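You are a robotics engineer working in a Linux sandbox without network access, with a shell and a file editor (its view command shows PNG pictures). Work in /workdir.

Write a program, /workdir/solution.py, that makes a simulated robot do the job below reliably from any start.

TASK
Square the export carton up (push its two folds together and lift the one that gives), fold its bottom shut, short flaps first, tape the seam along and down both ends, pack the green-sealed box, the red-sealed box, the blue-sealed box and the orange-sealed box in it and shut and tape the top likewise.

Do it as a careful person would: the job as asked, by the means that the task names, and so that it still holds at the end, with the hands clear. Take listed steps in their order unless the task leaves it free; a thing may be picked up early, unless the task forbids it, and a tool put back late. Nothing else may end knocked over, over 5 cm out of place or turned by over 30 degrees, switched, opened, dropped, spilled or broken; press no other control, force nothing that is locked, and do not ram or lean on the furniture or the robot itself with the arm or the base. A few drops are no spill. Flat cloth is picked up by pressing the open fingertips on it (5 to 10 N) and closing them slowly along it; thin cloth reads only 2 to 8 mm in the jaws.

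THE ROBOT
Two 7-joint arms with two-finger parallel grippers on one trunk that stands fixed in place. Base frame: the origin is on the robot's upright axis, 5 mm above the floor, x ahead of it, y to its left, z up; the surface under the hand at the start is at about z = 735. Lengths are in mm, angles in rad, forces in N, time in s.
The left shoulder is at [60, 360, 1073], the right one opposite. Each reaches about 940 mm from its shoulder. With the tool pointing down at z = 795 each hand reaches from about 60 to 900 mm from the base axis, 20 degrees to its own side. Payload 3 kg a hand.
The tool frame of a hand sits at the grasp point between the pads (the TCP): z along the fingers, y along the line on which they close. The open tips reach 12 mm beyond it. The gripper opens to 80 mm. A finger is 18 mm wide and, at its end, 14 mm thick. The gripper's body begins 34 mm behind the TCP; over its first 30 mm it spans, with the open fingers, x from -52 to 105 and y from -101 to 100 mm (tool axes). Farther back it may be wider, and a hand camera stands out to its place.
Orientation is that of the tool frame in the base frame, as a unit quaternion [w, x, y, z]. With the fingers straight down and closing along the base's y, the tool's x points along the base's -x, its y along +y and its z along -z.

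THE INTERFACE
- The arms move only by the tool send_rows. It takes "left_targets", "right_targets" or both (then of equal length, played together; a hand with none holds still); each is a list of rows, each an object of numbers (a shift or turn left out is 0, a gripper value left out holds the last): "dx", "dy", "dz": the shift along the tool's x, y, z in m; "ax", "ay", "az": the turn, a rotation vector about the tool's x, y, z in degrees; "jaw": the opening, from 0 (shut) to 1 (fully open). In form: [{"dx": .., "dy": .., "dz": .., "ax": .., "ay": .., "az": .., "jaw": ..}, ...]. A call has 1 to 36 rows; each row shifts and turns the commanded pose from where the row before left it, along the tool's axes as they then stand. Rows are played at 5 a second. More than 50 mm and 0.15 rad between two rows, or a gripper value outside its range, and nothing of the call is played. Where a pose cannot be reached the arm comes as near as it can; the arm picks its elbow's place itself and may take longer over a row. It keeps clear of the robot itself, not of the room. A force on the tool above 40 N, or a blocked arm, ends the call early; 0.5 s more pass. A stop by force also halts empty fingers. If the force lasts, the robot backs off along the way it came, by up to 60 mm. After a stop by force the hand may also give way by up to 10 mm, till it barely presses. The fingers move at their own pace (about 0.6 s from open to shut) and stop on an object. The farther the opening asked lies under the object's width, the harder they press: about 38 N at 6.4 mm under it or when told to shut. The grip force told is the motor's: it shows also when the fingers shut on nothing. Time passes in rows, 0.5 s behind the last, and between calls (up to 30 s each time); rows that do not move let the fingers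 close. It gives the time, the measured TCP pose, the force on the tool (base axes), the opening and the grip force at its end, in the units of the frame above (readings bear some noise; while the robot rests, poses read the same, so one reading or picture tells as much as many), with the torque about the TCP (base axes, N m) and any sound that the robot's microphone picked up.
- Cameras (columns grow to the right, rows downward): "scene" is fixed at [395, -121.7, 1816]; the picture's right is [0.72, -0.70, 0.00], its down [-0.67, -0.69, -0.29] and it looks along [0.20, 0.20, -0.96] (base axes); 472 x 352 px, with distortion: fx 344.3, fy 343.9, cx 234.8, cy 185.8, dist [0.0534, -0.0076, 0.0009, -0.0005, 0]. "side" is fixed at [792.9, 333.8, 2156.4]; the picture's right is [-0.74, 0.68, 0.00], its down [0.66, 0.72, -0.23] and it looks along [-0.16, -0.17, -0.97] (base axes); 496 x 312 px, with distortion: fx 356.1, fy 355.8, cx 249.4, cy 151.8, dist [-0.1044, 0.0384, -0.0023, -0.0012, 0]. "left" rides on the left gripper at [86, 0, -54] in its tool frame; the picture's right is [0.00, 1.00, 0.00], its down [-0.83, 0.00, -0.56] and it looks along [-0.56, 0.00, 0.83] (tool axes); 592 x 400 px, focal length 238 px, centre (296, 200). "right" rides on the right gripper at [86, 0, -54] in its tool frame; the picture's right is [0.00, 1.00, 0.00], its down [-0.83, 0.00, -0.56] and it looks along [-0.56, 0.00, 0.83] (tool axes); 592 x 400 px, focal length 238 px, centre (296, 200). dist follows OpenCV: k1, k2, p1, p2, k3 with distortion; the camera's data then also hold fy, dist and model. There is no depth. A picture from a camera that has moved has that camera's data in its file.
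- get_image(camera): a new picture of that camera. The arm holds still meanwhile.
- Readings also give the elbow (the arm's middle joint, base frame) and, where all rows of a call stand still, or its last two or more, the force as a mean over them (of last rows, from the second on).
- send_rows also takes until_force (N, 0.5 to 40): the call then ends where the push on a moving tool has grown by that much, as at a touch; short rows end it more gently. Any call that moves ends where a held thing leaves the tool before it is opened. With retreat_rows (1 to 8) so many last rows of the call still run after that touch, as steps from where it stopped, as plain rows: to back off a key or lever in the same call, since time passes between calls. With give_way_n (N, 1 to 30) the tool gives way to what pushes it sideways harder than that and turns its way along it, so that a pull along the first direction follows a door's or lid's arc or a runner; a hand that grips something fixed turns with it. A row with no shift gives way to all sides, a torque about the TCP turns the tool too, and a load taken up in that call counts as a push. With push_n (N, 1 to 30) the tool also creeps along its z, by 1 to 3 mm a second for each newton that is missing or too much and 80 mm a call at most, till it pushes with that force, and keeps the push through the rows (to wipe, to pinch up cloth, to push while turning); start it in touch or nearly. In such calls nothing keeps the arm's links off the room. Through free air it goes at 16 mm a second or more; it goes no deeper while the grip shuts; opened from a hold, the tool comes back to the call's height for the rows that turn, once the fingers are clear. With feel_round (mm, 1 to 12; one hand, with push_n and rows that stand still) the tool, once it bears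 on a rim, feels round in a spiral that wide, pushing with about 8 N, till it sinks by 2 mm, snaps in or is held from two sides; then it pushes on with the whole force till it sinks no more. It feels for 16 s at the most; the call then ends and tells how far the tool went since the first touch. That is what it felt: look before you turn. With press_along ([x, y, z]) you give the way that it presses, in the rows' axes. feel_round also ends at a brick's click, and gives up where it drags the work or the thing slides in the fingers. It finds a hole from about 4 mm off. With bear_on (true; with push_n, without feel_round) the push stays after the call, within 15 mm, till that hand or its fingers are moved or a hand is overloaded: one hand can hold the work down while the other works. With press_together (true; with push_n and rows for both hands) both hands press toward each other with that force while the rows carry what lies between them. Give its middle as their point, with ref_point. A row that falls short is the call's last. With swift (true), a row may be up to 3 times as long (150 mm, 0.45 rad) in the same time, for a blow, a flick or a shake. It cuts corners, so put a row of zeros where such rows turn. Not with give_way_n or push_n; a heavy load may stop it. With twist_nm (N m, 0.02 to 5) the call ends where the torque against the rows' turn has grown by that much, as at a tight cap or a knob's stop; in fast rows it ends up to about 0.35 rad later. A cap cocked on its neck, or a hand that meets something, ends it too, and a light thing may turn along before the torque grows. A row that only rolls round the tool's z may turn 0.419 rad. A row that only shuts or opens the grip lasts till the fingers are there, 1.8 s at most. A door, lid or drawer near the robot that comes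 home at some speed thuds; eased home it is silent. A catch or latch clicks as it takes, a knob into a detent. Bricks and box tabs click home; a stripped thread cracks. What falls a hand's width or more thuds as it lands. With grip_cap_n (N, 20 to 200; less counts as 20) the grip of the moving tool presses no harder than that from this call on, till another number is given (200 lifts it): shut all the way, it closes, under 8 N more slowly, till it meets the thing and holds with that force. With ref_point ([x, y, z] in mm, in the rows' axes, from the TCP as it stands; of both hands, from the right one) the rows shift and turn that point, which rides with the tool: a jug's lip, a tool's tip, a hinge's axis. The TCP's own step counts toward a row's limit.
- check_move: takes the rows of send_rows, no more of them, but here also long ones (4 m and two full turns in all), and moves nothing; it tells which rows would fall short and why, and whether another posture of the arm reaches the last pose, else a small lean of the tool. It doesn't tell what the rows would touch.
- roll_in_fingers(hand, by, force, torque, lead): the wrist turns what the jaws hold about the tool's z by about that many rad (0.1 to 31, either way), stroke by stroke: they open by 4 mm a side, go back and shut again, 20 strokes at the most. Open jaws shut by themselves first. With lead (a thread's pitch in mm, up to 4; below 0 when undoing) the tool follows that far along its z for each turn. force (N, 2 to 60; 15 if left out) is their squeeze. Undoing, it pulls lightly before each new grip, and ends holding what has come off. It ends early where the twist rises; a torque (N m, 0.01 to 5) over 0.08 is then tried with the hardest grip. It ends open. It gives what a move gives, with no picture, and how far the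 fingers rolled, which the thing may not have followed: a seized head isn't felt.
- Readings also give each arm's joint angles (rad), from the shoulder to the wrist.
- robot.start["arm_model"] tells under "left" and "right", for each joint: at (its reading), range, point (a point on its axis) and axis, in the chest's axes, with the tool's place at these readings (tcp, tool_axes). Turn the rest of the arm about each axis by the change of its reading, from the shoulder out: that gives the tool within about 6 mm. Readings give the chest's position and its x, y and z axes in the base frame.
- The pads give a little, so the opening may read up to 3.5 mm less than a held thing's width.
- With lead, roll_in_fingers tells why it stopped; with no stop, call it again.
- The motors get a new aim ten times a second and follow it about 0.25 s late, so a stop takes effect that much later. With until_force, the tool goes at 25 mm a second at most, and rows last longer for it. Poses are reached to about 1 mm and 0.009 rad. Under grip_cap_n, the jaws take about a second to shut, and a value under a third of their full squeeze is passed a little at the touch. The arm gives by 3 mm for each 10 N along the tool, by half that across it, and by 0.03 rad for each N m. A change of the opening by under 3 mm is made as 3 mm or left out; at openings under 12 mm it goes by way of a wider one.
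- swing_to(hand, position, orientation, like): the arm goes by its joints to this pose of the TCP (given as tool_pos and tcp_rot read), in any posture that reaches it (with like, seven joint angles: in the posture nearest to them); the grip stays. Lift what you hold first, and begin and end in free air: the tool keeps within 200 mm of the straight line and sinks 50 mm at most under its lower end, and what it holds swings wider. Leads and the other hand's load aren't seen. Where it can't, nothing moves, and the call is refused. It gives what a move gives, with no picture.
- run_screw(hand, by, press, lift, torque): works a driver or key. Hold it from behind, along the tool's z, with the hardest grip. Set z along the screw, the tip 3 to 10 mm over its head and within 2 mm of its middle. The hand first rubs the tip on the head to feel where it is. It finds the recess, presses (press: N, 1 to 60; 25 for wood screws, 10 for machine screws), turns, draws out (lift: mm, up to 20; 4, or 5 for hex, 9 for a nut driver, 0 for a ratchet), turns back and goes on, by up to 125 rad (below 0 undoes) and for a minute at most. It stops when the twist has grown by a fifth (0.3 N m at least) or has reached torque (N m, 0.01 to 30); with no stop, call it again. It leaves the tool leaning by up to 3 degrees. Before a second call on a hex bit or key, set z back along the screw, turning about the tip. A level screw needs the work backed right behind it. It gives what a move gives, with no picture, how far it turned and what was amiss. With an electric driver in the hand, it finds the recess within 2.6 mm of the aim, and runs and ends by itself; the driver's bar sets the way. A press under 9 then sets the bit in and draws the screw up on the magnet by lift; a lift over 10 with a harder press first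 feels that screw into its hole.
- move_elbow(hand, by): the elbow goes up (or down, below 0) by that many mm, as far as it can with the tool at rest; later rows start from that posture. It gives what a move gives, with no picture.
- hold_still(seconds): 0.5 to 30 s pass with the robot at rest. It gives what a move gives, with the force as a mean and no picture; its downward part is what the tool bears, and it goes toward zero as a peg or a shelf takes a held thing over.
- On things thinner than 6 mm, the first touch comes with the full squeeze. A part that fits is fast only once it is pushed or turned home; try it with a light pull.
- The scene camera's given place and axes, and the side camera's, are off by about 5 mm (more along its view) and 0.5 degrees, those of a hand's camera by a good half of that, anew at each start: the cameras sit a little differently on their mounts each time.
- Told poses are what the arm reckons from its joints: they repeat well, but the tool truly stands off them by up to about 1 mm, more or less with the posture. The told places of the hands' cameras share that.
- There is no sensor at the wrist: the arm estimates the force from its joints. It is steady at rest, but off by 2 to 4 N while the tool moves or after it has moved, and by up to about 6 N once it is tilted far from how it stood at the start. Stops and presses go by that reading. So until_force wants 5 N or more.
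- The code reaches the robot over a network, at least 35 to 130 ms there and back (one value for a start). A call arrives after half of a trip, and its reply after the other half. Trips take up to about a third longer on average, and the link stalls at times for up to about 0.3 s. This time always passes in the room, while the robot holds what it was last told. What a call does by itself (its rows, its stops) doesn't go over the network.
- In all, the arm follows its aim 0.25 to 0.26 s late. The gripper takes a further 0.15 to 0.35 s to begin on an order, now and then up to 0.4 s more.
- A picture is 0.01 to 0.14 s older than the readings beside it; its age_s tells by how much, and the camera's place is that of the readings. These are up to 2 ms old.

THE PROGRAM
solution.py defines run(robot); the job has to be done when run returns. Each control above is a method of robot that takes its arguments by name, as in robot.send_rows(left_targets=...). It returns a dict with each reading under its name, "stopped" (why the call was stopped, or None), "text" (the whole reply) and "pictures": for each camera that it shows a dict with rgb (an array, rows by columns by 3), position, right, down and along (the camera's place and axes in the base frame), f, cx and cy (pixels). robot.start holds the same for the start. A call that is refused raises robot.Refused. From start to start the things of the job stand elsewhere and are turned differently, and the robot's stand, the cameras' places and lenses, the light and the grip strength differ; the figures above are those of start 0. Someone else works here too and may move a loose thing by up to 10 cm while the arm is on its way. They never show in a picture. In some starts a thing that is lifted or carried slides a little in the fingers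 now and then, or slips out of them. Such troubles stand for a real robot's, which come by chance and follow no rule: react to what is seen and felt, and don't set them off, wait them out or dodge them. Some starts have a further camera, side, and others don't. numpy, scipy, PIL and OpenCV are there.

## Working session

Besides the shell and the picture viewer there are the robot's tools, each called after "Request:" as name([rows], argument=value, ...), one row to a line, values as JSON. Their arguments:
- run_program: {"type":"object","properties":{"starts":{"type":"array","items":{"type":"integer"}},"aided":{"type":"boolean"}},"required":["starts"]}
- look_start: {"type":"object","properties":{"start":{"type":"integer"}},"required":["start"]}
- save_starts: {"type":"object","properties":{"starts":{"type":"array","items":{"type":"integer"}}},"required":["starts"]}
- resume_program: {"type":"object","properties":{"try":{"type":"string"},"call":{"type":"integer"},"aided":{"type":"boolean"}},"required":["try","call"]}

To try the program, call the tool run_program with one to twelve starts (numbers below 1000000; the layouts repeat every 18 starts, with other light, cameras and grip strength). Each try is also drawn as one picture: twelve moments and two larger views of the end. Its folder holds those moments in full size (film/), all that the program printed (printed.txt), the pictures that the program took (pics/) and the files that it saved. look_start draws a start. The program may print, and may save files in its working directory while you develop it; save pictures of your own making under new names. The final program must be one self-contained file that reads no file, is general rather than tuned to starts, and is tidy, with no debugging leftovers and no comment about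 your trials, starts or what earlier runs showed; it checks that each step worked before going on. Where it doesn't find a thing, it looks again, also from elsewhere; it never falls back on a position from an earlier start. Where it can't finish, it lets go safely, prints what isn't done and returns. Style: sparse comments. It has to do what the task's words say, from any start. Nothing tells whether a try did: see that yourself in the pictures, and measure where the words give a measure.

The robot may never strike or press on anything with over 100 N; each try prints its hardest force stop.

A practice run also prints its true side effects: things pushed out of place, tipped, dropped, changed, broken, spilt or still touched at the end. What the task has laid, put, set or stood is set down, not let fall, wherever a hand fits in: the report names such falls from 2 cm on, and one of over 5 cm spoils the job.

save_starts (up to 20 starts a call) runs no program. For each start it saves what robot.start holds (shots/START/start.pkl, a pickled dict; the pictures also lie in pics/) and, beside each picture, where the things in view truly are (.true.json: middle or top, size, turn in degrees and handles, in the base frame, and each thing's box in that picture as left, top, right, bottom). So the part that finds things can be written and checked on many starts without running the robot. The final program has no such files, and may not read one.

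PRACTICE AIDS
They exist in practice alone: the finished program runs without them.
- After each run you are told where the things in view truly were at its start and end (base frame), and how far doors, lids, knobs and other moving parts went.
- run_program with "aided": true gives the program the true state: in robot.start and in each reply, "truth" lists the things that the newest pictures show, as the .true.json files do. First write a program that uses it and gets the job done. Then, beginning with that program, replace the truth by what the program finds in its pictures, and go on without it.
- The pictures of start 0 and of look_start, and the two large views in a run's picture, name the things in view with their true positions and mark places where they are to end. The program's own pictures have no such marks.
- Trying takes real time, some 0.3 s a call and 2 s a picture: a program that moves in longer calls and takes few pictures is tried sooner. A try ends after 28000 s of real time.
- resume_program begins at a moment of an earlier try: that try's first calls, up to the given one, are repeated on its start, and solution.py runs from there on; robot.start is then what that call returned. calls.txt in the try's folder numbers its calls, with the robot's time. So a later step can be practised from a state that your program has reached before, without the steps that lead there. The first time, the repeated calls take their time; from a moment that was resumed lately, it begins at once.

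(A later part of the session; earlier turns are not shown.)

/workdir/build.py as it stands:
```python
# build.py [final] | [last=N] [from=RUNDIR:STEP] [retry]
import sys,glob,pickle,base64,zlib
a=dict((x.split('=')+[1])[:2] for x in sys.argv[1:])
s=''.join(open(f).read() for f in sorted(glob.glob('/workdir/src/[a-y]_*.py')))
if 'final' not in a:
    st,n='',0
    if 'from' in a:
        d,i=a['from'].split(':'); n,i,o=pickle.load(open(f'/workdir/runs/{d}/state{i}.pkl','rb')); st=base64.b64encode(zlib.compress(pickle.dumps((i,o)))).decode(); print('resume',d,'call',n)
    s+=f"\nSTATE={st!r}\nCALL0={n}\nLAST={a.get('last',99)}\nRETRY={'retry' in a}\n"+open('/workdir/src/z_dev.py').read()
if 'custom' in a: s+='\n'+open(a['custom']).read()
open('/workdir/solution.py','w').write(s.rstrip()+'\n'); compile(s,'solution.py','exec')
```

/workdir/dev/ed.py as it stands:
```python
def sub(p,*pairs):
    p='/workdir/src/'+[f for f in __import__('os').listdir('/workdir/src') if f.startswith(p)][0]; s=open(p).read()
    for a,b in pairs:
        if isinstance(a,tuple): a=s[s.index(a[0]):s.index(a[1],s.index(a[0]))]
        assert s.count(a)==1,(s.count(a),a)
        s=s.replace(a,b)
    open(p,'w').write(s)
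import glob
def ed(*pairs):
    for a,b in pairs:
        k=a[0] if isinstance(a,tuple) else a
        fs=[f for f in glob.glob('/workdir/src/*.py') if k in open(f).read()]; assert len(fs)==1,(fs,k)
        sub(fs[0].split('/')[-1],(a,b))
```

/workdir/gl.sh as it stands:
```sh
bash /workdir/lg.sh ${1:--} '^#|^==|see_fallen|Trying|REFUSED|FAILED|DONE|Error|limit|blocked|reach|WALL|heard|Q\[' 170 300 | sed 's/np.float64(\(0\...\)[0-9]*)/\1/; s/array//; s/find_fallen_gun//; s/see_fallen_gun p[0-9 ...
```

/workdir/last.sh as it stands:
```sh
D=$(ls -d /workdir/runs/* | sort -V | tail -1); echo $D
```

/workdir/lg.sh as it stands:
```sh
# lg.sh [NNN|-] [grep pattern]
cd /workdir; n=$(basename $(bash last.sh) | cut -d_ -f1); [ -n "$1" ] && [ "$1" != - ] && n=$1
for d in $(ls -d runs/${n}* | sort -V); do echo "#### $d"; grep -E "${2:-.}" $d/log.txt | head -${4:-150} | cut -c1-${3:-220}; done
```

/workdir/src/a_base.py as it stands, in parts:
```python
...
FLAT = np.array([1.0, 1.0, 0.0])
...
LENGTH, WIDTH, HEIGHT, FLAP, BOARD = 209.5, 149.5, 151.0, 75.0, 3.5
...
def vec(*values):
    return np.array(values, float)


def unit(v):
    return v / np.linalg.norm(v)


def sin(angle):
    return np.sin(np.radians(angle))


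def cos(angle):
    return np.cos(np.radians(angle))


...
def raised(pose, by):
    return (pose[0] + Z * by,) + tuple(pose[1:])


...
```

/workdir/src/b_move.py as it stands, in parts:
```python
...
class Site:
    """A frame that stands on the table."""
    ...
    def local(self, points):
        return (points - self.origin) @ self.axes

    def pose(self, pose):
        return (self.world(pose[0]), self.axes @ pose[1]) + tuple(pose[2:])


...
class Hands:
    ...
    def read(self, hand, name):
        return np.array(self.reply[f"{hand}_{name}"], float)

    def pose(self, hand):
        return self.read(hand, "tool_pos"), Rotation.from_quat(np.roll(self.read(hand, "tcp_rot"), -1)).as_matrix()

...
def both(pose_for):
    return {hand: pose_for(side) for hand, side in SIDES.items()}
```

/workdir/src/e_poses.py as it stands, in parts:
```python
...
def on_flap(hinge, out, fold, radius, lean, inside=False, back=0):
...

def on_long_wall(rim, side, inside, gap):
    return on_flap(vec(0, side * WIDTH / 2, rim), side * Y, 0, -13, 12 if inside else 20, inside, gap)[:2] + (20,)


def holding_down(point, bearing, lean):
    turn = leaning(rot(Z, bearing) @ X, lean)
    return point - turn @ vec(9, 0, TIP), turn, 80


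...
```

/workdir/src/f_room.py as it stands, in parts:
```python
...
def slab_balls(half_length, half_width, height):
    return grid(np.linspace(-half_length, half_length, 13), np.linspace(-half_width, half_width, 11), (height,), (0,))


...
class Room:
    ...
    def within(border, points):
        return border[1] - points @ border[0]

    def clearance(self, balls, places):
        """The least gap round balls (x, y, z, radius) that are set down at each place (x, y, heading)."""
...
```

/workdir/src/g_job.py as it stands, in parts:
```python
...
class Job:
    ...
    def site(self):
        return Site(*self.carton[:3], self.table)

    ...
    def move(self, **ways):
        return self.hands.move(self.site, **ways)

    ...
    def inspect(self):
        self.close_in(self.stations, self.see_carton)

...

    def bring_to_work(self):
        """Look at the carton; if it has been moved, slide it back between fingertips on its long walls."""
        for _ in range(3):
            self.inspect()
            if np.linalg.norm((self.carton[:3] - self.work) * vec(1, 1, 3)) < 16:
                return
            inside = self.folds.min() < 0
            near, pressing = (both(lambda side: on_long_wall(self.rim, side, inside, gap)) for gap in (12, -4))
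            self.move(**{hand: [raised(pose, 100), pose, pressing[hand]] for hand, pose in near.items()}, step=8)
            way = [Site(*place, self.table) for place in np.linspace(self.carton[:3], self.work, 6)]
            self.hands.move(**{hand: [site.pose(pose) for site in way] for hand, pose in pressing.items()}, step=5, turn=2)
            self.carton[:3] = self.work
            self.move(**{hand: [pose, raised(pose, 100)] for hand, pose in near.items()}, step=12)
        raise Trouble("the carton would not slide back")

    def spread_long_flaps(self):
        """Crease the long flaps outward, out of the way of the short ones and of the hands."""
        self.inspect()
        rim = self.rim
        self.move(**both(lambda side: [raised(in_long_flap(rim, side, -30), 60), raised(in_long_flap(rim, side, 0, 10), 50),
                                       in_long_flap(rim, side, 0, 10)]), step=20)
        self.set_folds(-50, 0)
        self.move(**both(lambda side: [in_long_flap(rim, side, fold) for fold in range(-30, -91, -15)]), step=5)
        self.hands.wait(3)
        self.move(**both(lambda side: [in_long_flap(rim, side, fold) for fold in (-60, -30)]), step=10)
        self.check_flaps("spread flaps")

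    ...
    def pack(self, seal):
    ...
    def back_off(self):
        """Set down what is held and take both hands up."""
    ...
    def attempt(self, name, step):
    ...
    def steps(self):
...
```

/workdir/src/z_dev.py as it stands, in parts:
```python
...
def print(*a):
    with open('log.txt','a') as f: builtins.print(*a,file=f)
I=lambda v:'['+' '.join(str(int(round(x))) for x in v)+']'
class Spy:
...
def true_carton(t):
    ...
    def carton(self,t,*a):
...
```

```bash
cd /workdir && bash gl.sh | grep -v "row 1 (row 1" | head -110
```

```text
#### runs/098_start49
== DROP 0 0.9403782396708045 call 220
  221  l F[2 0 0] w80.0  heard: thud, thud, thud
#  ((180, 3, 27), ([340.7, 423.7, -31. ]), 0.10)
#  ((180, 3, 27), ([345.3, 439.1, -43.4]), 0.06)
#  ((-90, 0, 65), ([ 552.5, -278.8, -128. ]), 0.13)
* 
Trying to recover: the tape gun is not in view
#  ((90, 7, 46), ([186.8, 375.6, -85.3]), 0.05)
#  ((-90, 0, 65), ([371.1, 528.9, 121.9]), 0.01)
#  ((-90, 22, 50), ([ 594. , -246.1,   41.3]), 0.04)
* 
Trying to recover: the tape gun is not in view
#  ((90, 7, 46), ([316.1, 470.1, -43.9]), 0.05)
#  ((-90, 0, 65), ([ 555.5, -266.1, -130.9]), 0.04)
#  ((90, 7, 46), ([183.3, 381.1, -86. ]), 0.04)
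* 
Trying to recover: the tape gun is not in view
#  ((-90, -20, 77), ([402.5, 470.4, -44.9]), 0.03)
#  ((-90, 0, 65), ([ 764.5, -165.3,   12.4]), 0.03)
#  ((-90, 22, 50), ([309.3, 470.9, -43.1]), 0.06)
* 
Trying to recover: the tape gun is not in view
#  ((0, 0, 29), ([ 549.2, -310.2, -160. ]), 0.10)
#  ((90, 7, 46), ([196.2, 367.3, -81.7]), 0.05)
#  ((-90, 0, 65), ([382.3, 528.4, 110. ]), 0.00)
* 
Trying to recover: the tape gun is not in view
#  ((-90, 0, 65), ([ 747. , -156.1,   18.9]), 0.05)
#  ((180, 3, 27), ([360.5, 420.1, -43.9]), 0.05)
#  ((-90, 0, 65), ([ 556.3, -245.9, -143.8]), 0.06)
* 
Trying to recover: the tape gun is not in view
FAILED
```

```bash
cd /workdir && cat > dev/shove.py <<'E'
def custom(job):
    rng=np.random.default_rng(SEED); steps=job.steps(); home=job.work.copy(); job.gun_home=job.gun
    for i in range(FIRST,len(steps)):
        name,step=steps[i]
        pickle.dump((job.hands.robot.n,i,pack(job.__dict__)),open(f'state{i}.pkl','wb'))
        if i in WHEN:
            for _ in range(200):
                a=rng.uniform(0,360); p=home+np.r_[rng.uniform(60,100)*vec(cos(a),sin(a)),rng.uniform(-12,12)]
                if job.room.clearance(slab_balls(110,80,10),p[None])[0]>30 and job.room.within(job.room.front,p*FLAT)>115: break
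            print('== SHOVE',I(p-home),'call',job.hands.robot.n); job.work=p; job.tries=0
            try: job.bring_to_work()
            except job.failures as e: print('== SHOVE FAILED',e); job.back_off()
            job.work=home; job.carton[:3]=home if i not in(12,13,14,15,16) else before
        print('==',i,name,'call',job.hands.robot.n)
        if not job.attempt(name,step): print('FAILED'); return
        before=job.carton[:3].copy()
    print('DONE')
SEED,FIRST,WHEN=1,6,(6,8,9,10,11,17,18)
E
python3 build.py from=091_start37:6 custom=dev/shove.py
```

```text
resume 091_start37 call 109
```

Request:
resume_program(try="091_start37", call=109, aided=true)

```text
start 37: the program ran to its end; ended at 2008 s after 1070 calls; force stops 6, the hardest at 50 N; side effects: none; picture: runs/099_start37/film.png
truly, at the start (base frame, mm): green-sealed box middle [706.0, 67.0, 798.0], turned -170.0 degrees; export carton inside top [573.0, 449.0, 809.0], turned -114.0 degrees; red-sealed box middle [715.0, 10.0, 798.0], turned -170.0 degrees; blue-sealed box middle [727.0, -47.0, 798.0], turned -170.0 degrees; orange-sealed box middle [735.0, -105.0, 798.0], turned -170.0 degrees; export carton back bottom flap middle [472.0, 330.0, 741.0], turned to 0.0 degrees (shut 90.0, open 0.0); export carton right bottom flap middle [463.0, 301.0, 735.0], turned to -0.0 degrees (shut 90.0, open 0.0); export carton back wall middle [576.0, 283.0, 741.0], turned to 178.0 degrees (shut 90.0, open 0.0); export carton front bottom flap middle [533.0, 467.0, 732.0], turned to 0.0 degrees (shut 90.0, open 0.0); export carton left bottom flap middle [549.0, 493.0, 739.0], turned to 0.0 degrees (shut 90.0, open 0.0); ribbed foam stand middle [722.0, -19.0, 748.0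], turned -170.0 degrees; export carton right wall middle [563.0, 256.0, 735.0], turned to 2.0 degrees (shut 90.0, open 0.0); export carton left wall middle [649.0, 448.0, 739.0], turned to 2.0 degrees (shut 90.0, open 0.0); export carton back top flap middle [679.0, 237.0, 741.0], turned to 0.0 degrees (shut 90.0, open 0.0); export carton right top flap middle [664.0, 211.0, 735.0], turned to -0.0 degrees (shut 90.0, open 0.0); export carton front top flap middle [741.0, 374.0, 732.0], turned to 0.0 degrees (shut 90.0, open 0.0)
truly, at the end (base frame, mm): export carton middle [424.0, 33.0, 808.0], turned 156.0 degrees; green-sealed box middle [482.0, 156.0, 801.0], turned -24.0 degrees; export carton inside top [455.0, 103.0, 738.0], turned 156.0 degrees; red-sealed box middle [472.0, 133.0, 801.0], turned -24.0 degrees; blue-sealed box middle [462.0, 110.0, 801.0], turned -24.0 degrees; orange-sealed box middle [441.0, 70.0, 801.0], turned -24.0 degrees; export carton front top flap middle [439.0, 68.0, 883.0], turned to 90.3 degrees (shut 90.0, open 0.0); export carton back top flap middle [467.0, 140.0, 884.0], turned to 90.2 degrees (shut 90.0, open 0.0); export carton left top flap middle [515.0, 75.0, 880.0], turned to 90.0 degrees (shut 90.0, open 0.0); export carton right top flap middle [391.0, 133.0, 880.0], turned to 90.0 degrees (shut 90.0, open 0.0); export carton back wall middle [483.0, 175.0, 808.0], turned to 91.6 degrees (shut 90.0, open 0.0); export carton left wall middle [551.0, 61.0, 808.0], turned to 88.4 degrees (shut 90.0, open 0.0); export carton right wall middle [356.0, 148.0, 808.0], turned to 88.4 degrees (shut 90.0, open 0.0); export carton front bottom flap middle [439.0, 68.0, 732.0], turned to 90.0 degrees (shut 90.0, open 0.0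); export carton back bottom flap middle [467.0, 140.0, 732.0], turned to 90.0 degrees (shut 90.0, open 0.0); export carton left bottom flap middle [515.0, 75.0, 736.0], turned to 89.7 degrees (shut 90.0, open 0.0)
truly, parts that move: export carton back bottom flap turns from 90 (shut) to 0 (open) degrees: 0 at the start, -95.4 to 90.3 on the way, 90 at the end; export carton right bottom flap turns from 90 (shut) to 0 (open) degrees: -0 at the start, -0 to 143.4 on the way, 89.7 at the end; export carton back wall turns from 90 (shut) to 0 (open) degrees: 178 at the start, 45 to 178 on the way, 91.6 at the end; export carton front bottom flap turns from 90 (shut) to 0 (open) degrees: 0 at the start, -92.4 to 90.3 on the way, 90 at the end; export carton left bottom flap turns from 90 (shut) to 0 (open) degrees: 0 at the start, 0 to 143.2 on the way, 89.7 at the end; export carton right wall turns from 90 (shut) to 0 (open) degrees: 2 at the start, 2 to 135 on the way, 88.4 at the end; export carton left wall turns from 90 (shut) to 0 (open) degrees: 2 at the start, 2 to 135 on the way, 88.4 at the end; export carton back top flap turns from 90 (shut) to 0 (open) degrees: 0 at the start, -95.1 to 90.3 on the way, 90.2 at the end
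```

```bash
cd /workdir && bash lg.sh - '^==|Trying|REFUSED|FAILED|DONE|Error|limit|blocked|reach|WALL|thud|Q\[' 170 100 | grep -v "row 1 (row 1"
```

```text
#### runs/099_start37
== SHOVE [-44 80 -5] call 109
  116 bring_to_work l F[-3 1 11] w20.1 r F[-5 -3 9] w19.8  stopped in row 26 (right hand): the force on the tool passed its limit at 42 N (the readings are from after the
  117 bring_to_work l F[-3 2 12] w20.1 r F[-5 -2 10] w19.8  stopped in row 6 (left hand): the force on the tool passed its limit at 43 N (the readings are from after the 
  118 bring_to_work l F[1 0 9] w20.1 r F[-2 -2 7] w19.8  stopped in row 6 (right hand): the force on the tool passed its limit at 45 N (the readings are from after the st
== SHOVE FAILED stopped in row 6 (right hand): the force on the tool passed its limit at 45 N (the readings are from after the stop); the commanded pose is now the measur
== 6 spread the long bottom flaps call 119
== 7 fold the short bottom flaps call 135
  141 fold_short_flaps l F[0 -1 0] w60.0 Q[1 -42 38 160 29 53 -9] r F[-2 0 -1] w60.0 
== SHOVE [-63 19 -2] call 150
== 8 fold the long bottom flaps call 164
== SHOVE [-15 78 12] call 195
== SHOVE FAILED the carton would not slide back
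== 9 tape the bottom call 232
Trying to tape the bottom: the carton would not slide back
Trying to tape the bottom: the carton would not slide back
Trying to tape the bottom: the carton would not slide back
Trying to tape the bottom: the tape tore
== SHOVE [-11 65 11] call 563
== SHOVE FAILED the carton would not slide back
== 10 turn the carton over call 600
Trying to turn the carton over: the carton would not slide back
Trying to turn the carton over: the carton would not slide back
Trying to turn the carton over: the carton would not slide back
Trying to turn the carton over: the carton would not slide back
== SHOVE [-64 -7 3] call 795
  801 bring_to_work l F[-2 -1 6] w19.8 r F[-6 -3 9] w20.5  stopped in row 26 (right hand): the force on the tool passed its limit at 50 N (the readings are from after the
  802 bring_to_work l F[0 -2 9] w19.8 r F[-5 -6 10] w20.5  stopped in row 5 (right hand): the force on the tool passed its limit at 47 N (the readings are from after the 
  803 bring_to_work l F[3 0 9] w19.8 r F[-5 -6 10] w20.5  stopped in row 5 (right hand): the force on the tool passed its limit at 46 N (the readings are from after the s
== SHOVE FAILED stopped in row 5 (right hand): the force on the tool passed its limit at 46 N (the readings are from after the stop); the commanded pose is now the measur
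== 11 spread the long top flaps call 804
== 12 pack the green-sealed box call 824
== 13 pack the red-sealed box call 845
== 14 pack the blue-sealed box call 865
== 15 pack the orange-sealed box call 885
== 16 fold the short top flaps call 905
== SHOVE [-59 -39 8] call 928
== 17 fold the long top flaps call 942
== SHOVE [-80 -5 6] call 975
== SHOVE FAILED the carton would not slide back
== 18 tape the top call 1012
  1049 lay_tape swing l F[-3 -4 2] w0.0 T0.13 c[0 -1 1] yaw-1 85 86  heard: thud stopped (left hand): the held thing left the tool
Trying to tape the top: stopped (left hand): the held thing left the tool; the commanded pose is now the measured one
DONE
```

```bash
cd /workdir && awk '/SHOVE \[-63/,/== 9 tape/' runs/099_start37/log.txt | grep -E "bring_to|see_carton|==" | cut -c1-170; awk '/SHOVE \[-80/,/DONE/' runs/099_start37/log.txt | grep -E "bring_to|see_carton|==|#" | cut -c1-170 | head -30
```

```text
== SHOVE [-63 19 -2] call 150
* see_carton p12 m0.82 [464.5  96.2 -22.1  88.1   0. ] [-51 85 -52 85 2 3 2 4] err [-0.4  1.2  0.4] th88 z152.0 bb-54 fb-52 lb87 rb87
  156 bring_to_work l F[-5 -19 1] w19.8 r F[7 15 -3] w20.1 
  157 bring_to_work l F[-5 -19 0] w19.8 r F[8 15 -2] w20.1 
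  158 bring_to_work l F[1 -2 -2] w19.8 r F[-1 1 -1] w20.1 
* see_carton p14 m0.78 [403.1 119.3 -26.1  87.8   0. ] [-51 85 -52 85 2 3 3 4] err [-0.4  1.7  0.2] th88 z152.0 bb-54 fb-52 lb87 rb87
== 8 fold the long bottom flaps call 164
* see_carton p16 m0.79 [402.6 118.7 -25.9  87.3   0. ] [-50 85 -52 84 3 4 2 2] err [-0.8  1.   0.4] th88 z152.0 bb-54 fb-52 lb87 rb87
* see_carton p18 m0.79 [403.4 119.4 -26.1  87.8   0. ] [-51 85 -52 85 2 3 3 4] err [-0.4  1.9  0.2] th88 z152.0 bb-54 fb-52 lb87 rb87
  175 bring_to_work l F[-9 -20 1] w19.8 r F[8 18 -1] w19.8 
  176 bring_to_work l F[-11 -18 1] w19.8 r F[6 17 -2] w19.8 
  177 bring_to_work l F[2 -1 -4] w19.8 r F[0 0 -1] w19.8 
* see_carton p20 m0.80 [464.9 100.5 -24.   87.8   0. ] [-51 85 -52 85 2 3 2 4] err [-0.2  1.   0.4] th88 z152.0 bb-54 fb-52 lb87 rb87
* see_carton p22 m0.40 [466.1  99.8 -22.8  88.4   0. ] [-59 85 -67 85 4 4 3 5] err [0.3 2.3 0.4] th88 z152.0 bb46 fb49 lb88 rb88
== SHOVE [-15 78 12] call 195
* see_carton p24 m0.68 [465.6  99.4 -23.4  88.1   0. ] [49 80 46 80 4 3 2 4] err [-0.   1.7 -0.2] th88 z152.0 bb46 fb49 lb88 rb88
  201 bring_to_work l F[7 10 -2] w20.5 r F[-6 -10 0] w20.1 
  202 bring_to_work l F[4 11 0] w20.5 r F[-5 -14 -1] w20.1 
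  203 bring_to_work l F[1 0 -2] w20.5 r F[-2 0 -3] w20.1 
* see_carton p26 m0.74 [498.8 168.2 -13.   87.5   0. ] [49 80 47 80 3 3 2 2] err [ 0.2  1.2 -0.7] th87 z152.0 bb46 fb49 lb89 rb89
* see_carton p28 m0.64 [498.5 168.3 -12.3  87.8   0. ] [49 80 45 80 3 3 2 4] err [-0.2  1.3 -0. ] th87 z152.0 bb46 fb49 lb89 rb89
  215 bring_to_work l F[3 11 -1] w20.1 r F[-4 -12 -1] w19.4 
  216 bring_to_work l F[5 12 -1] w20.1 r F[-4 -15 -2] w19.4 
  217 bring_to_work l F[2 -1 -2] w20.1 r F[-2 0 0] w19.4 
* see_carton p30 m0.73 [499.1 169.6 -13.1  87.7   0. ] [49 80 46 80 3 2 2 3] err [ 0.3  1.7 -0.8] th87 z152.0 bb46 fb49 lb89 rb89
* see_carton p32 m0.66 [498.7 169.4 -12.3  87.8   0. ] [49 80 45 80 3 2 2 4] err [-0.1  1.4  0. ] th87 z152.0 bb46 fb49 lb89 rb89
  229 bring_to_work l F[3 13 -1] w19.4 r F[-5 -15 1] w20.1 
  230 bring_to_work l F[6 13 -1] w19.4 r F[-4 -17 -1] w20.1 
  231 bring_to_work l F[2 -3 -3] w19.4 r F[-2 -1 -1] w20.1 
== SHOVE FAILED the carton would not slide back
== 9 tape the bottom call 232
== SHOVE [-80 -5 6] call 975
* see_carton p202 m0.53 [463.9  99.8 -22.7  88.1   0. ] [90 90 90 90 44 80 45 80] err [-0.1  1.3  0.3] th88 z78.0 bt44 ft46 lt88 rt88
  981 bring_to_work l F[6 5 -2] w20.1 r F[-6 -13 2] w20.1 
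  982 bring_to_work l F[7 11 -1] w20.1 r F[-6 -14 -1] w20.1 
  983 bring_to_work l F[2 -1 -3] w20.1 r F[-3 -1 -1] w20.1 
* see_carton p204 m0.65 [450.9  74.4 -17.   88.6   0. ] [90 90 90 90 44 80 47 80] err [0.9 0.5 0.4] th88 z78.0 bt43 ft46 lt88 rt88
* see_carton p206 m0.55 [450.   74.9 -17.   88.5   0. ] [90 90 90 90 44 80 45 80] err [-0.2  0.7  0.5] th88 z78.0 bt43 ft46 lt88 rt88
  995 bring_to_work l F[4 11 -2] w20.1 r F[-6 -11 2] w20.1 
  996 bring_to_work l F[7 9 -2] w20.1 r F[-3 -14 0] w20.1 
  997 bring_to_work l F[2 -2 -3] w20.1 r F[-2 -2 0] w20.1 
* see_carton p208 m0.66 [450.8  75.1 -16.7  88.7   0. ] [90 90 90 90 43 80 46 80] err [0.7 0.5 0.6] th88 z78.0 bt43 ft45 lt88 rt88
* see_carton p210 m0.51 [450.3  75.7 -17.   88.3   0. ] [90 90 90 90 43 80 45 80] err [0.  0.9 0.3] th88 z78.0 bt43 ft45 lt88 rt88
  1009 bring_to_work l F[5 9 -2] w20.1 r F[-5 -11 -2] w20.1 
  1010 bring_to_work l F[8 11 -1] w20.1 r F[-5 -13 -1] w20.1 
  1011 bring_to_work l F[1 -2 -2] w20.1 r F[-1 -1 1] w20.1 
== SHOVE FAILED the carton would not slide back
== 18 tape the top call 1012
* see_carton p212 m0.67 [451.5  77.3 -16.3  88.1   0. ] [90 90 90 90 44 80 44 80] err [0.7 3.1 1.2] th88 z78.0 bt43 ft45 lt88 rt88
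* see_carton p214 m0.52 [450.6  75.4 -17.3  88.3   0. ] [90 90 90 90 44 80 45 80] err [0.2 1.  0.1] th88 z78.0 bt43 ft45 lt88 rt88
  1023 bring_to_work l F[4 10 -2] w20.1 r F[-7 -14 0] w20.1 
  1024 bring_to_work l F[3 5 -1] w20.1 r F[-8 -12 0] w20.1 
  1025 bring_to_work l F[0 -2 -2] w20.1 r F[-1 -2 -2] w20.1 
* see_carton p216 m0.67 [453.6 105.7 -22.4  88.3   0. ] [90 90 90 90 44 80 45 80] err [-0.3  1.   1.3] th88 z78.0 bt43 ft45 lt88 rt88
* see_carton p218 m0.95 [456.1 109.4 -23.7  88.4   0. ] [90 90 90 90 45 80 42 80] err [0.5 5.5 0.1] th88 z78.1 bt43 ft45 lt88 rt88
* see_carton p223 m0.74 [454.  106.1 -26.   88.2   0. ] [90 90 90 90 51 80 50 80] err [-0.2  1.9 -1.9] th88 z78.0 bt50 ft50 lt88 rt88
# find_fallen_gun ((0, 0, 29), array([636.3, 580.7,  23.8]), np.float64(0.8504771673623956))
# gun_shift [0. 0. 0.]
# find_fallen_gun ((0, 0, 29), array([612.6, 653.2,  12. ]), np.float64(0.8745579508139414))
* see_carton p232 m0.73 [454.  105.9 -26.2  87.8   0. ] [90 90 90 90 51 80 50 80] err [-0.2  1.7 -2.1] th88 z78.0 bt50 ft50 lt88 rt88
* see_carton p234 m0.88 [455.6 108.6 -23.5  88.7   0. ] [90 90 90 90 52 80 47 80] err [0.4 4.9 0.6] th88 z78.0 bt50 ft50 lt88 rt88
```

```bash
cd /workdir && cat > dev/c2.py <<'E'
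def custom(job):
    h=job.hands
    def tell(w):
        t={t['name'].replace('export carton ',''):t for t in h.reply['truth']}
        try: c,R,_=true_carton(t); print('#',w,I(job.site.local(c)),np.round(job.site.axes.T@R[:,1],2))
        except Exception as e: print('#',w,'?')
    for lean,depth,gap,jaw in((20,-13,-4,20),(45,-13,-4,20),(45,-40,-4,60),(20,-13,-4,60)):
        job.inspect()
        P=lambda side,g,dx=0:(lambda p:(p[0]+dx*X,p[1],jaw))(on_flap(vec(0,side*WIDTH/2,job.rim),side*Y,0,depth,lean,False,g))
        job.move(**both(lambda s:[raised(P(s,12),100),P(s,12),P(s,gap)]),step=8); tell((lean,depth,gap,jaw))
        for dx in(-10,-20,-40,0):
            job.move(**both(lambda s:P(s,gap,dx)),step=5); tell(dx)
        job.move(**both(lambda s:[P(s,12),raised(P(s,12),100)]),step=8); tell('off')
E
python3 build.py from=099_start37:9 custom=dev/c2.py
```

```text
resume 099_start37 call 195
```

Request:
resume_program(try="099_start37", call=195, aided=true)

```text
start 37: the program ran to its end; ended at 492 s after 47 calls; force stops 3, the hardest at 45 N; side effects: none; picture: runs/100_start37/film.png
truly, at the start (base frame, mm): green-sealed box middle [706.0, 67.0, 798.0], turned -170.0 degrees; export carton inside top [573.0, 449.0, 809.0], turned -114.0 degrees; red-sealed box middle [715.0, 10.0, 798.0], turned -170.0 degrees; blue-sealed box middle [727.0, -47.0, 798.0], turned -170.0 degrees; orange-sealed box middle [735.0, -105.0, 798.0], turned -170.0 degrees; export carton back bottom flap middle [472.0, 330.0, 741.0], turned to 0.0 degrees (shut 90.0, open 0.0); export carton right bottom flap middle [463.0, 301.0, 735.0], turned to -0.0 degrees (shut 90.0, open 0.0); export carton back wall middle [576.0, 283.0, 741.0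], turned to 178.0 degrees (shut 90.0, open 0.0); export carton front bottom flap middle [533.0, 467.0, 732.0], turned to 0.0 degrees (shut 90.0, open 0.0); export carton left bottom flap middle [549.0, 493.0, 739.0], turned to 0.0 degrees (shut 90.0, open 0.0); ribbed foam stand middle [722.0, -19.0, 748.0], turned -170.0 degrees; export carton right wall middle [563.0, 256.0, 735.0], turned to 2.0 degrees (shut 90.0, open 0.0); export carton left wall middle [649.0, 448.0, 739.0], turned to 2.0 degrees (shut 90.0, open 0.0); export carton back top flap middle [679.0, 237.0, 741.0], turned to 0.0 degrees (shut 90.0, open 0.0); export carton right top flap middle [664.0, 211.0, 735.0], turned to -0.0 degrees (shut 90.0, open 0.0); export carton front top flap middle [741.0, 374.0, 732.0], turned to 0.0 degrees (shut 90.0, open 0.0)
truly, at the end (base frame, mm): export carton middle [435.0, 37.0, 882.0], turned -23.0 degrees; green-sealed box middle [706.0, 67.0, 798.0], turned -170.0 degrees; red-sealed box middle [715.0, 10.0, 798.0], turned -170.0 degrees; blue-sealed box middle [727.0, -47.0, 798.0], turned -170.0 degrees; orange-sealed box middle [735.0, -105.0, 798.0], turned -170.0 degrees; export carton back bottom flap middle [491.0, 151.0, 984.0], turned to 45.8 degrees (shut 90.0, open 0.0); export carton front bottom flap middle [446.0, 64.0, 983.0], turned to 49.2 degrees (shut 90.0, open 0.0); export carton left bottom flap middle [404.0, 132.0, 955.0], turned to 88.7 degrees (shut 90.0, open 0.0); export carton right bottom flap middle [532.0, 81.0, 955.0], turned to 88.6 degrees (shut 90.0, open 0.0); export carton back wall middle [502.0, 176.0, 882.0], turned to 92.6 degrees (shut 90.0, open 0.0); export carton left wall middle [370.0, 149.0, 882.0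], turned to 87.4 degrees (shut 90.0, open 0.0); export carton right wall middle [566.0, 64.0, 882.0], turned to 87.4 degrees (shut 90.0, open 0.0); export carton front top flap middle [435.0, 38.0, 768.0], turned to 0.7 degrees (shut 90.0, open 0.0); export carton back top flap middle [501.0, 175.0, 768.0], turned to 1.4 degrees (shut 90.0, open 0.0); export carton left top flap middle [371.0, 149.0, 772.0], turned to 1.3 degrees (shut 90.0, open 0.0); export carton right top flap middle [566.0, 64.0, 772.0], turned to -0.0 degrees (shut 90.0, open 0.0)
truly, parts that move: export carton back bottom flap turns from 90 (shut) to 0 (open) degrees: 0 at the start, -95.4 to 85.1 on the way, 45.8 at the end; export carton right bottom flap turns from 90 (shut) to 0 (open) degrees: -0 at the start, -0 to 143.4 on the way, 88.6 at the end; export carton back wall turns from 90 (shut) to 0 (open) degrees: 178 at the start, 91.7 to 178 on the way, 92.6 at the end; export carton front bottom flap turns from 90 (shut) to 0 (open) degrees: 0 at the start, -92.4 to 87.3 on the way, 49.2 at the end; export carton left bottom flap turns from 90 (shut) to 0 (open) degrees: 0 at the start, 0 to 143.2 on the way, 88.7 at the end; export carton right wall turns from 90 (shut) to 0 (open) degrees: 2 at the start, 2 to 88.3 on the way, 87.4 at the end; export carton left wall turns from 90 (shut) to 0 (open) degrees: 2 at the start, 2 to 88.3 on the way, 87.4 at the end; export carton back top flap turns from 90 (shut) to 0 (open) degrees: 0 at the start, 0 to 6.7 on the way, 1.4 at the end
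```

```bash
cd /workdir && bash lg.sh - '.' 130 80 | grep -v stations
```

```text
#### runs/100_start37
* see_carton p2 m0.68 [465.7  99.7 -23.4  88.1   0. ] [48 80 46 80 4 3 2 4] err [-0.1  2.  -0.2] th88 z152.0 bb46 fb49 lb88 rb88
  201  l F[6 10 -2] w20.5 r F[-6 -12 -1] w20.1 
# (20, -13, -4, 20) [0 1 152] [-0.  0. -1.]
  202  l F[7 10 -2] w20.5 r F[-7 -12 -1] w20.1 
# -10 [0 1 152] [ 0.  0. -1.]
  203  l F[8 12 -2] w20.5 r F[-7 -13 0] w20.1 
# -20 [0 1 152] [-0.  0. -1.]
  204  l F[8 10 -2] w20.5 r F[-6 -13 0] w20.1 
# -40 [0 1 152] [-0.  0. -1.]
  205  l F[4 9 0] w20.5 r F[-6 -11 -1] w20.1 
# 0 [0 1 152] [-0. -0. -1.]
  206  l F[0 -2 -2] w20.5 r F[-1 0 -1] w20.1 
# off [0 1 152] [-0. -0. -1.]
* see_carton p4 m0.72 [466.6 102.1 -23.2  88.    0. ] [48 80 46 80 3 3 2 4] err [-0.1  1.7  0.2] th88 z152.0 bb46 fb49 lb89 rb88
  213  l F[5 10 -2] w20.1 r F[-6 -12 -1] w19.4 
# (45, -13, -4, 20) [0 0 152] [-0.  0. -1.]
  214  l F[6 8 -2] w20.1 r F[-4 -10 0] w19.4 
# -10 [0 0 152] [-0. -0. -1.]
  215  l F[7 8 -2] w20.1 r F[-7 -10 -1] w19.4 
# -20 [0 0 152] [-0.  0. -1.]
  216  l F[6 7 -1] w20.1 r F[-5 -11 1] w19.4 
# -40 [0 0 152] [-0.  0. -1.]
  217  l F[4 8 0] w20.1 r F[-6 -10 -1] w19.4 
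# 0 [0 0 152] [-0.  0. -1.]
  218  l F[1 -2 -2] w20.1 r F[-2 -1 -2] w19.4 
# off [0 1 152] [-0.  0. -1.]
* see_carton p6 m0.72 [467.7 104.1 -23.4  87.8   0. ] [48 80 45 80 3 3 2 4] err [-0.   1.6 -0.1] th88 z152.0 bb46 fb49 lb89 rb89
  225  l F[4 8 -2] w59.7 r F[-6 -11 1] w60.0 
# (45, -40, -4, 60) [0 0 152] [-0.  0. -1.]
  226  l F[5 8 -1] w59.7 r F[-5 -8 0] w60.0 
# -10 [0 0 152] [-0.  0. -1.]
  227  l F[5 7 -1] w59.7 r F[-5 -10 0] w60.0 
# -20 [0 0 152] [-0.  0. -1.]
  228  l F[6 7 -2] w59.7 r F[-6 -12 -2] w60.0 
# -40 [-1 0 152] [ 0.  0. -1.]
  229  l F[5 7 -2] w59.7 r F[-7 -11 1] w60.0 
# 0 [-1 0 152] [-0.  0. -1.]
  230  l F[2 -2 -1] w59.7 r F[-2 -1 -1] w60.0 
# off [-1 0 152] [ 0.  0. -1.]
* see_carton p8 m0.74 [467.9 105.9 -23.5  87.7   0. ] [48 80 45 80 3 3 2 4] err [-0.   1.6 -0.1] th87 z152.0 bb46 fb49 lb89 rb89
  237  l F[5 11 -2] w59.7 r F[-6 -12 0] w60.0 
# (20, -13, -4, 60) [0 1 152] [-0.  0. -1.]
  238  l F[6 8 -1] w59.7 r F[-6 -11 -1] w60.0 
# -10 [0 0 152] [ 0. -0. -1.]
  239  l F[7 8 -1] w59.7 r F[-5 -11 0] w60.0 
# -20 [0 0 152] [-0.  0. -1.]
  240  l F[6 11 -2] w59.7 r F[-5 -13 0] w60.0 
# -40 [0 1 152] [ 0. -0. -1.]
  241  l F[4 10 -2] w59.7 r F[-4 -13 -1] w60.0 
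# 0 [0 1 152] [-0.  0. -1.]
  242  l F[2 -2 -2] w59.7 r F[-2 1 0] w60.0 
# off [0 1 152] [-0. -0. -1.]
```

```bash
cd /workdir && sed -i 's/for lean,depth,gap,jaw in.*/for lean,depth,gap,jaw in((45,-98,-4.5,0),(45,-98,-4.5,60),(45,-40,-4.5,0),(20,-13,-4,0),(65,-98,-4.5,60)):/' dev/c2.py && python3 build.py from=099_start37:9 custom=dev/c2.py
```

```text
resume 099_start37 call 195
```

Request:
resume_program(try="099_start37", call=195, aided=true)

```text
start 37: the program ran to its end; ended at 525 s after 62 calls; force stops 0; side effects: none; picture: runs/101_start37/film.png
truly, at the start (base frame, mm): green-sealed box middle [706.0, 67.0, 798.0], turned -170.0 degrees; export carton inside top [573.0, 449.0, 809.0], turned -114.0 degrees; red-sealed box middle [715.0, 10.0, 798.0], turned -170.0 degrees; blue-sealed box middle [727.0, -47.0, 798.0], turned -170.0 degrees; orange-sealed box middle [735.0, -105.0, 798.0], turned -170.0 degrees; export carton back bottom flap middle [472.0, 330.0, 741.0], turned to 0.0 degrees (shut 90.0, open 0.0); export carton right bottom flap middle [463.0, 301.0, 735.0], turned to -0.0 degrees (shut 90.0, open 0.0); export carton back wall middle [576.0, 283.0, 741.0], turned to 178.0 degrees (shut 90.0, open 0.0); export carton front bottom flap middle [533.0, 467.0, 732.0], turned to 0.0 degrees (shut 90.0, open 0.0); export carton left bottom flap middle [549.0, 493.0, 739.0], turned to 0.0 degrees (shut 90.0, open 0.0); ribbed foam stand middle [722.0, -19.0, 748.0], turned -170.0 degrees; export carton right wall middle [563.0, 256.0, 735.0], turned to 2.0 degrees (shut 90.0, open 0.0); export carton left wall middle [649.0, 448.0, 739.0], turned to 2.0 degrees (shut 90.0, open 0.0); export carton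 back top flap middle [679.0, 237.0, 741.0], turned to 0.0 degrees (shut 90.0, open 0.0); export carton right top flap middle [664.0, 211.0, 735.0], turned to -0.0 degrees (shut 90.0, open 0.0); export carton front top flap middle [741.0, 374.0, 732.0], turned to 0.0 degrees (shut 90.0, open 0.0)
truly, at the end (base frame, mm): export carton middle [434.0, 38.0, 882.0], turned -24.0 degrees; green-sealed box middle [706.0, 67.0, 798.0], turned -170.0 degrees; export carton inside top [465.0, 108.0, 952.0], turned -24.0 degrees; red-sealed box middle [715.0, 10.0, 798.0], turned -170.0 degrees; blue-sealed box middle [727.0, -47.0, 798.0], turned -170.0 degrees; orange-sealed box middle [735.0, -105.0, 798.0], turned -170.0 degrees; export carton back bottom flap middle [491.0, 151.0, 984.0], turned to 45.7 degrees (shut 90.0, open 0.0); export carton front bottom flap middle [446.0, 65.0, 983.0], turned to 49.2 degrees (shut 90.0, open 0.0); export carton back wall middle [503.0, 176.0, 882.0], turned to 92.6 degrees (shut 90.0, open 0.0); export carton right bottom flap middle [532.0, 80.0, 955.0], turned to 88.6 degrees (shut 90.0, open 0.0); export carton left bottom flap middle [405.0, 133.0, 955.0], turned to 88.7 degrees (shut 90.0, open 0.0); export carton right wall middle [566.0, 64.0, 882.0], turned to 87.4 degrees (shut 90.0, open 0.0); export carton left wall middle [371.0, 150.0, 882.0], turned to 87.4 degrees (shut 90.0, open 0.0); export carton front top flap middle [434.0, 39.0, 768.0], turned to 0.7 degrees (shut 90.0, open 0.0); export carton back top flap middle [502.0, 175.0, 768.0], turned to 1.0 degrees (shut 90.0, open 0.0); export carton right top flap middle [566.0, 63.0, 772.0], turned to -0.0 degrees (shut 90.0, open 0.0)
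truly, parts that move: export carton back bottom flap turns from 90 (shut) to 0 (open) degrees: 0 at the start, 0 to 46.1 on the way, 45.7 at the end; export carton right bottom flap turns from 90 (shut) to 0 (open) degrees: -0 at the start, -0 to 88.6 on the way, 88.6 at the end; export carton back wall turns from 90 (shut) to 0 (open) degrees: 178 at the start, 92.1 to 178 on the way, 92.6 at the end; export carton front bottom flap turns from 90 (shut) to 0 (open) degrees: 0 at the start, 0 to 49.4 on the way, 49.2 at the end; export carton left bottom flap turns from 90 (shut) to 0 (open) degrees: 0 at the start, 0 to 88.7 on the way, 88.7 at the end; export carton right wall turns from 90 (shut) to 0 (open) degrees: 2 at the start, 2 to 87.9 on the way, 87.4 at the end; export carton left wall turns from 90 (shut) to 0 (open) degrees: 2 at the start, 2 to 87.9 on the way, 87.4 at the end; export carton back top flap turns from 90 (shut) to 0 (open) degrees: 0 at the start, 0 to 1 on the way, 1 at the end
```

```bash
cd /workdir && bash lg.sh - '.' 130 120 | grep -v -E "stations|see_carton"
```

```text
#### runs/101_start37
  201  l F[3 0 -2] w0.0 r F[-2 -2 0] w0.0 
  202  l F[6 7 -2] w0.0 r F[-5 -8 -1] w0.0 
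# (45, -98, -4.5, 0) [0 0 152] [-0.  0. -1.]
  203  l F[7 7 -2] w0.0 r F[-5 -10 0] w0.0 
# -10 [0 0 152] [-0. -0. -1.]
  204  l F[6 7 -2] w0.0 r F[-5 -11 0] w0.0 
# -20 [0 0 152] [-0. -0. -1.]
  205  l F[6 6 -1] w0.0 r F[-3 -8 0] w0.0 
# -40 [0 0 152] [-0. -0. -1.]
  206  l F[4 9 -2] w0.0 r F[-7 -9 -3] w0.0 
# 0 [0 0 152] [-0. -0. -1.]
  207  l F[2 -1 -2] w0.0 r F[-1 0 -1] w0.0 
# off [0 0 152] [-0.  0. -1.]
  214  l F[1 -2 -1] w60.0 r F[-1 -2 0] w60.0 
  215  l F[5 7 -2] w60.0 r F[-6 -9 2] w60.0 
# (45, -98, -4.5, 60) [0 0 152] [ 0. -0. -1.]
  216  l F[7 6 -1] w60.0 r F[-6 -10 1] w60.0 
# -10 [0 0 152] [-0. -0. -1.]
  217  l F[7 7 -1] w60.0 r F[-5 -10 0] w60.0 
# -20 [0 0 152] [-0.  0. -1.]
  218  l F[7 9 -2] w60.0 r F[-5 -13 1] w60.0 
# -40 [0 0 152] [-0. -0. -1.]
  219  l F[3 7 -2] w60.0 r F[-7 -9 2] w60.0 
# 0 [0 0 152] [ 0. -0. -1.]
  220  l F[1 -1 -2] w60.0 r F[-1 -1 -3] w60.0 
# off [0 0 152] [ 0.  0. -1.]
  227  l F[5 8 -3] w0.0 r F[-6 -11 -1] w0.0 
# (45, -40, -4.5, 0) [0 0 152] [ 0.  0. -1.]
  228  l F[7 8 -2] w0.0 r F[-7 -10 -2] w0.0 
# -10 [0 1 152] [-0.  0. -1.]
  229  l F[6 8 -2] w0.0 r F[-6 -11 -2] w0.0 
# -20 [0 1 152] [-0. -0. -1.]
  230  l F[8 9 -3] w0.0 r F[-5 -14 -1] w0.0 
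# -40 [0 0 152] [-0.  0. -1.]
  231  l F[6 10 -2] w0.0 r F[-5 -11 0] w0.0 
# 0 [0 1 152] [ 0.  0. -1.]
  232  l F[2 -2 -1] w0.0 r F[-2 -2 0] w0.0 
# off [0 1 152] [-0.  0. -1.]
  239  l F[7 11 0] w0.0 r F[-7 -12 0] w0.0 
# (20, -13, -4, 0) [0 0 152] [ 0. -0. -1.]
  240  l F[9 10 0] w0.0 r F[-5 -14 0] w0.0 
# -10 [0 1 152] [-0.  0. -1.]
  241  l F[8 10 0] w0.0 r F[-8 -13 -2] w0.0 
# -20 [0 1 152] [-0.  0. -1.]
  242  l F[10 10 0] w0.0 r F[-8 -14 0] w0.0 
# -40 [0 1 152] [-0.  0. -1.]
  243  l F[6 12 0] w0.0 r F[-8 -13 0] w0.0 
# 0 [0 1 152] [ 0.  0. -1.]
  244  l F[0 -2 -2] w0.0 r F[-1 -1 -1] w0.0 
# off [0 1 152] [-0.  0. -1.]
  251  l F[1 -1 -2] w60.4 r F[-2 -2 0] w59.7 
  252  l F[6 8 -2] w60.4 r F[-7 -11 -1] w59.7 
# (65, -98, -4.5, 60) [0 0 152] [ 0. -0. -1.]
  253  l F[6 6 -3] w60.4 r F[-5 -11 1] w59.7 
# -10 [0 0 152] [ 0.  0. -1.]
  254  l F[7 7 -3] w60.4 r F[-3 -11 0] w59.7 
# -20 [0 0 152] [ 0.  0. -1.]
  255  l F[7 8 -3] w60.4 r F[-6 -11 0] w59.7 
# -40 [0 0 152] [-0.  0. -1.]
  256  l F[3 10 -2] w60.4 r F[-6 -10 0] w59.7 
# 0 [0 0 152] [ 0.  0. -1.]
  257  l F[2 -2 -3] w60.4 r F[-1 1 0] w59.7 
# off [0 0 152] [ 0.  0. -1.]
```

```bash
cd /workdir && cat > dev/t23.py <<'E'
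import glob,re,numpy as np,os
for d in sorted(glob.glob('/workdir/runs/0[6-9]*')):
    if not os.path.exists(d+'/log.txt'): continue
    last={}; out=[]; since=[]; call=0
    for l in open(d+'/log.txt'):
        m=re.match(r'  (\d+) (\S*)',l)
        if m: call=m[1]; since.append(m[2]); continue
        m=re.match(r'\* (see_gun|see_carton|calibrate|see_box) p\d+ m(\S+) (\w+ )?\[([^]]*)\]',l)
        if m and float(m[2])>.4:
            k={'calibrate':'see_carton'}.get(m[1],m[1])+(m[3] or ''); p=np.array(list(map(float,m[4].split()))[:2])
            if k in last:
                acts=set(since[last[k][1]:])-{'stations','overview','over_gun','view_from_above','find_gun','park_right'}
                dd=np.linalg.norm(p-last[k][0])
                if dd>20 and not(k=='see_carton' and acts&{'make_room','open_carton','stand_up','turn_over','bring_to_work'}): out.append(f'{k}@{call}:{dd:.0f}')
            last[k]=p,len(since)
    if out: print(os.path.basename(d),*out)
E
python3 dev/t23.py
```

```text
069_start3 see_gun@315:99 see_gun@527:99
069_start4 see_carton@209:38 see_carton@220:62
073_start4 see_carton@128:45 see_carton@135:55
085_start4 see_carton@305:21
089_start9 see_gun@463:83
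090_start11 see_gun@615:177
```

```bash
cd /workdir && grep -E "see_gun|thud|^== " runs/069_start3/log.txt | cut -c1-140 | grep -v "^== [0-8] " | head -30; echo; grep -n -B6 -A1 -E "see_carton p[0-9]+ " runs/073_start4/log.txt | awk -F'[-: ]+' '1' | sed -n '/ 12[0-9] /,$p' | head -24 | cut -c1-170
```

```text
* see_gun p9 m0.99 [628.2 496.1  14.9] err [-0.5  1.3 -0.1] z28.8
* see_gun p10 m0.78 [629.7 495.8  15.1] err [0.9 0.6 0.1] z28.8
== 9 tape the bottom call 207 t 464.5 
* see_gun p50 m0.73 [629.2 495.9  15.2] err [0.5 0.8 0.2] z28.8
* see_gun p51 m0.59 [629.8 495.5  15.1] err [0.9 0.3 0.1] z28.8
* see_gun p56 m0.59 [580.2 409.5  30.3] err [0.4 0.4 0.3] z28.8
* see_gun p57 m0.64 [580.8 410.3  30. ] err [ 1.3  0.7 -0. ] z28.8
* see_gun p58 m0.61 [581.8 409.9  29.9] err [ 2.  -0.1 -0.1] z28.8
== 10 put the tape gun back call 366 t 818.6 
== 11 turn the carton over call 371 t 829.4 
== 12 spread the long top flaps call 394 t 875.0 
== 13 pack the green-sealed box call 409 t 897.5 
== 14 pack the red-sealed box call 429 t 934.1 
== 15 pack the blue-sealed box call 448 t 972.5 
== 16 pack the orange-sealed box call 467 t 1009.4 
== 17 fold the short top flaps call 486 t 1046.1 
== 18 fold the long top flaps call 500 t 1104.3 
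== 19 tape the top call 519 t 1167.7 
* see_gun p90 m0.77 [630.1 495.9  15.3] err [0.4 0.9 0.3] z28.8
* see_gun p91 m0.59 [630.5 495.5  15.2] err [0.6 0.4 0.2] z28.8
  554 lay_tape l F[3 1 1] w0.0 T0.23 c[1 -1 1] yaw-2 53 80 89  heard: thud stopped in row 15 (left hand): the held thing left the tool
  555 back_off l F[2 0 1] w19.9  heard: thud
* see_gun p95 m0.00 [630.5 495.5  15.2]
* see_gun p98 m0.00 [630.5 495.5  15.2]
* see_gun p101 m0.00 [630.5 495.5  15.2]

116-  120 overview l F[-2 -1 0] w79.8 r F[0 1 -1] w49.0 
117-  121 overview swing r F[0 -1 0] w49.0 
118-  122 overview swing l F[0 0 2] w79.8 
119-  123 overview l F[0 0 2] w79.8 r F[0 -1 -1] w80.0 
120:* see_carton p30 m0.69 [ 486.5    3.9 -150.8   -1.2    0. ] [0 0 0 0 0 0 0 0] err [6.  3.  0.4] th28 z39.5 
121-  126 press_on_carton swing r F[1 1 0] w80.0 
122-  127 press_on_carton swing l F[0 0 1] w79.8 
123-  128 press_on_carton l F[0 -1 2] w50.8 r F[1 0 0] w80.0 
124:* see_carton p32 m0.41 [492.3  48.8 -63.5   0.1   0. ] [0 0 0 0 0 0 0 0] err [-34.4  19.4  87.6] th28 z39.5 
125-Trying to square the carton up: the carton does not look as it should (match 0.41)
126-  131 back_off l F[-1 1 1] w0.0 
127-  132 overview l F[-1 0 1] w0.0 r F[0 1 0] w80.0 
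128-  133 overview swing l F[0 -1 2] w0.0 
129-  134 overview swing r F[1 0 -2] w80.0 
130-  135 overview l F[-1 -1 1] w79.5 r F[1 0 -2] w80.0 
131:* see_carton p34 m0.59 [ 492.2   -6.  -150.8   -3.8    0. ] [0 0 0 0 0 0 0 0] err [ 5.8 14.3  0.3] th28 z39.5 
132-Trying to square the carton up: the carton does not look as it should (match 0.59)
```

```bash
cd /workdir && python3 - <<'E'
exec(open('/workdir/dev/ed.py').read())
ed((('def on_long_wall(','def holding_down'),'''def on_walls(rim, side, inside, gap):
    """Fingertips inside the middle of a long wall, or outside and astride a corner."""
    if inside:
        return on_flap(vec(0, side * WIDTH / 2, rim), side * Y, 0, -13, 12, True, gap - 4)[:2] + (20,)
    corner = side * vec(-LENGTH, WIDTH, 0) / 2 + rim * Z
    return on_flap(corner, side * unit(Y - X), 0, -16, 30, False, gap - 19)[:2] + (40,)


'''),
(('    def bring_to_work(self):','    def spread_long_flaps'),'''    def bring_to_work(self):
        """Look at the carton; if it has been moved, slide it back between the fingertips."""
        self.inspect()
        if np.linalg.norm((self.carton[:3] - self.work) * vec(1, 1, 3)) < 16:
            return
        near, touching = (both(lambda side: on_walls(self.rim, side, self.folds.min() < 0, gap)) for gap in (16, 0))
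        self.move(**{hand: [raised(pose, 100), pose, touching[hand]] for hand, pose in near.items()}, step=8)
        way = [Site(*place, self.table) for place in np.linspace(self.carton[:3], self.work, 6)]
        self.hands.move(**{hand: [site.pose(pose) for site in way] for hand, pose in touching.items()}, step=5, turn=2)
        self.carton[:3] = self.work
        self.move(**{hand: [pose, raised(pose, 100)] for hand, pose in near.items()}, step=12)
        self.inspect()

'''))
E
sed -i 's/^SEED,FIRST.*/SEED,FIRST,WHEN=2,9,(9,10,18)/' dev/shove.py; python3 build.py from=091_start37:9 custom=dev/shove.py
```

```text
resume 091_start37 call 157
```

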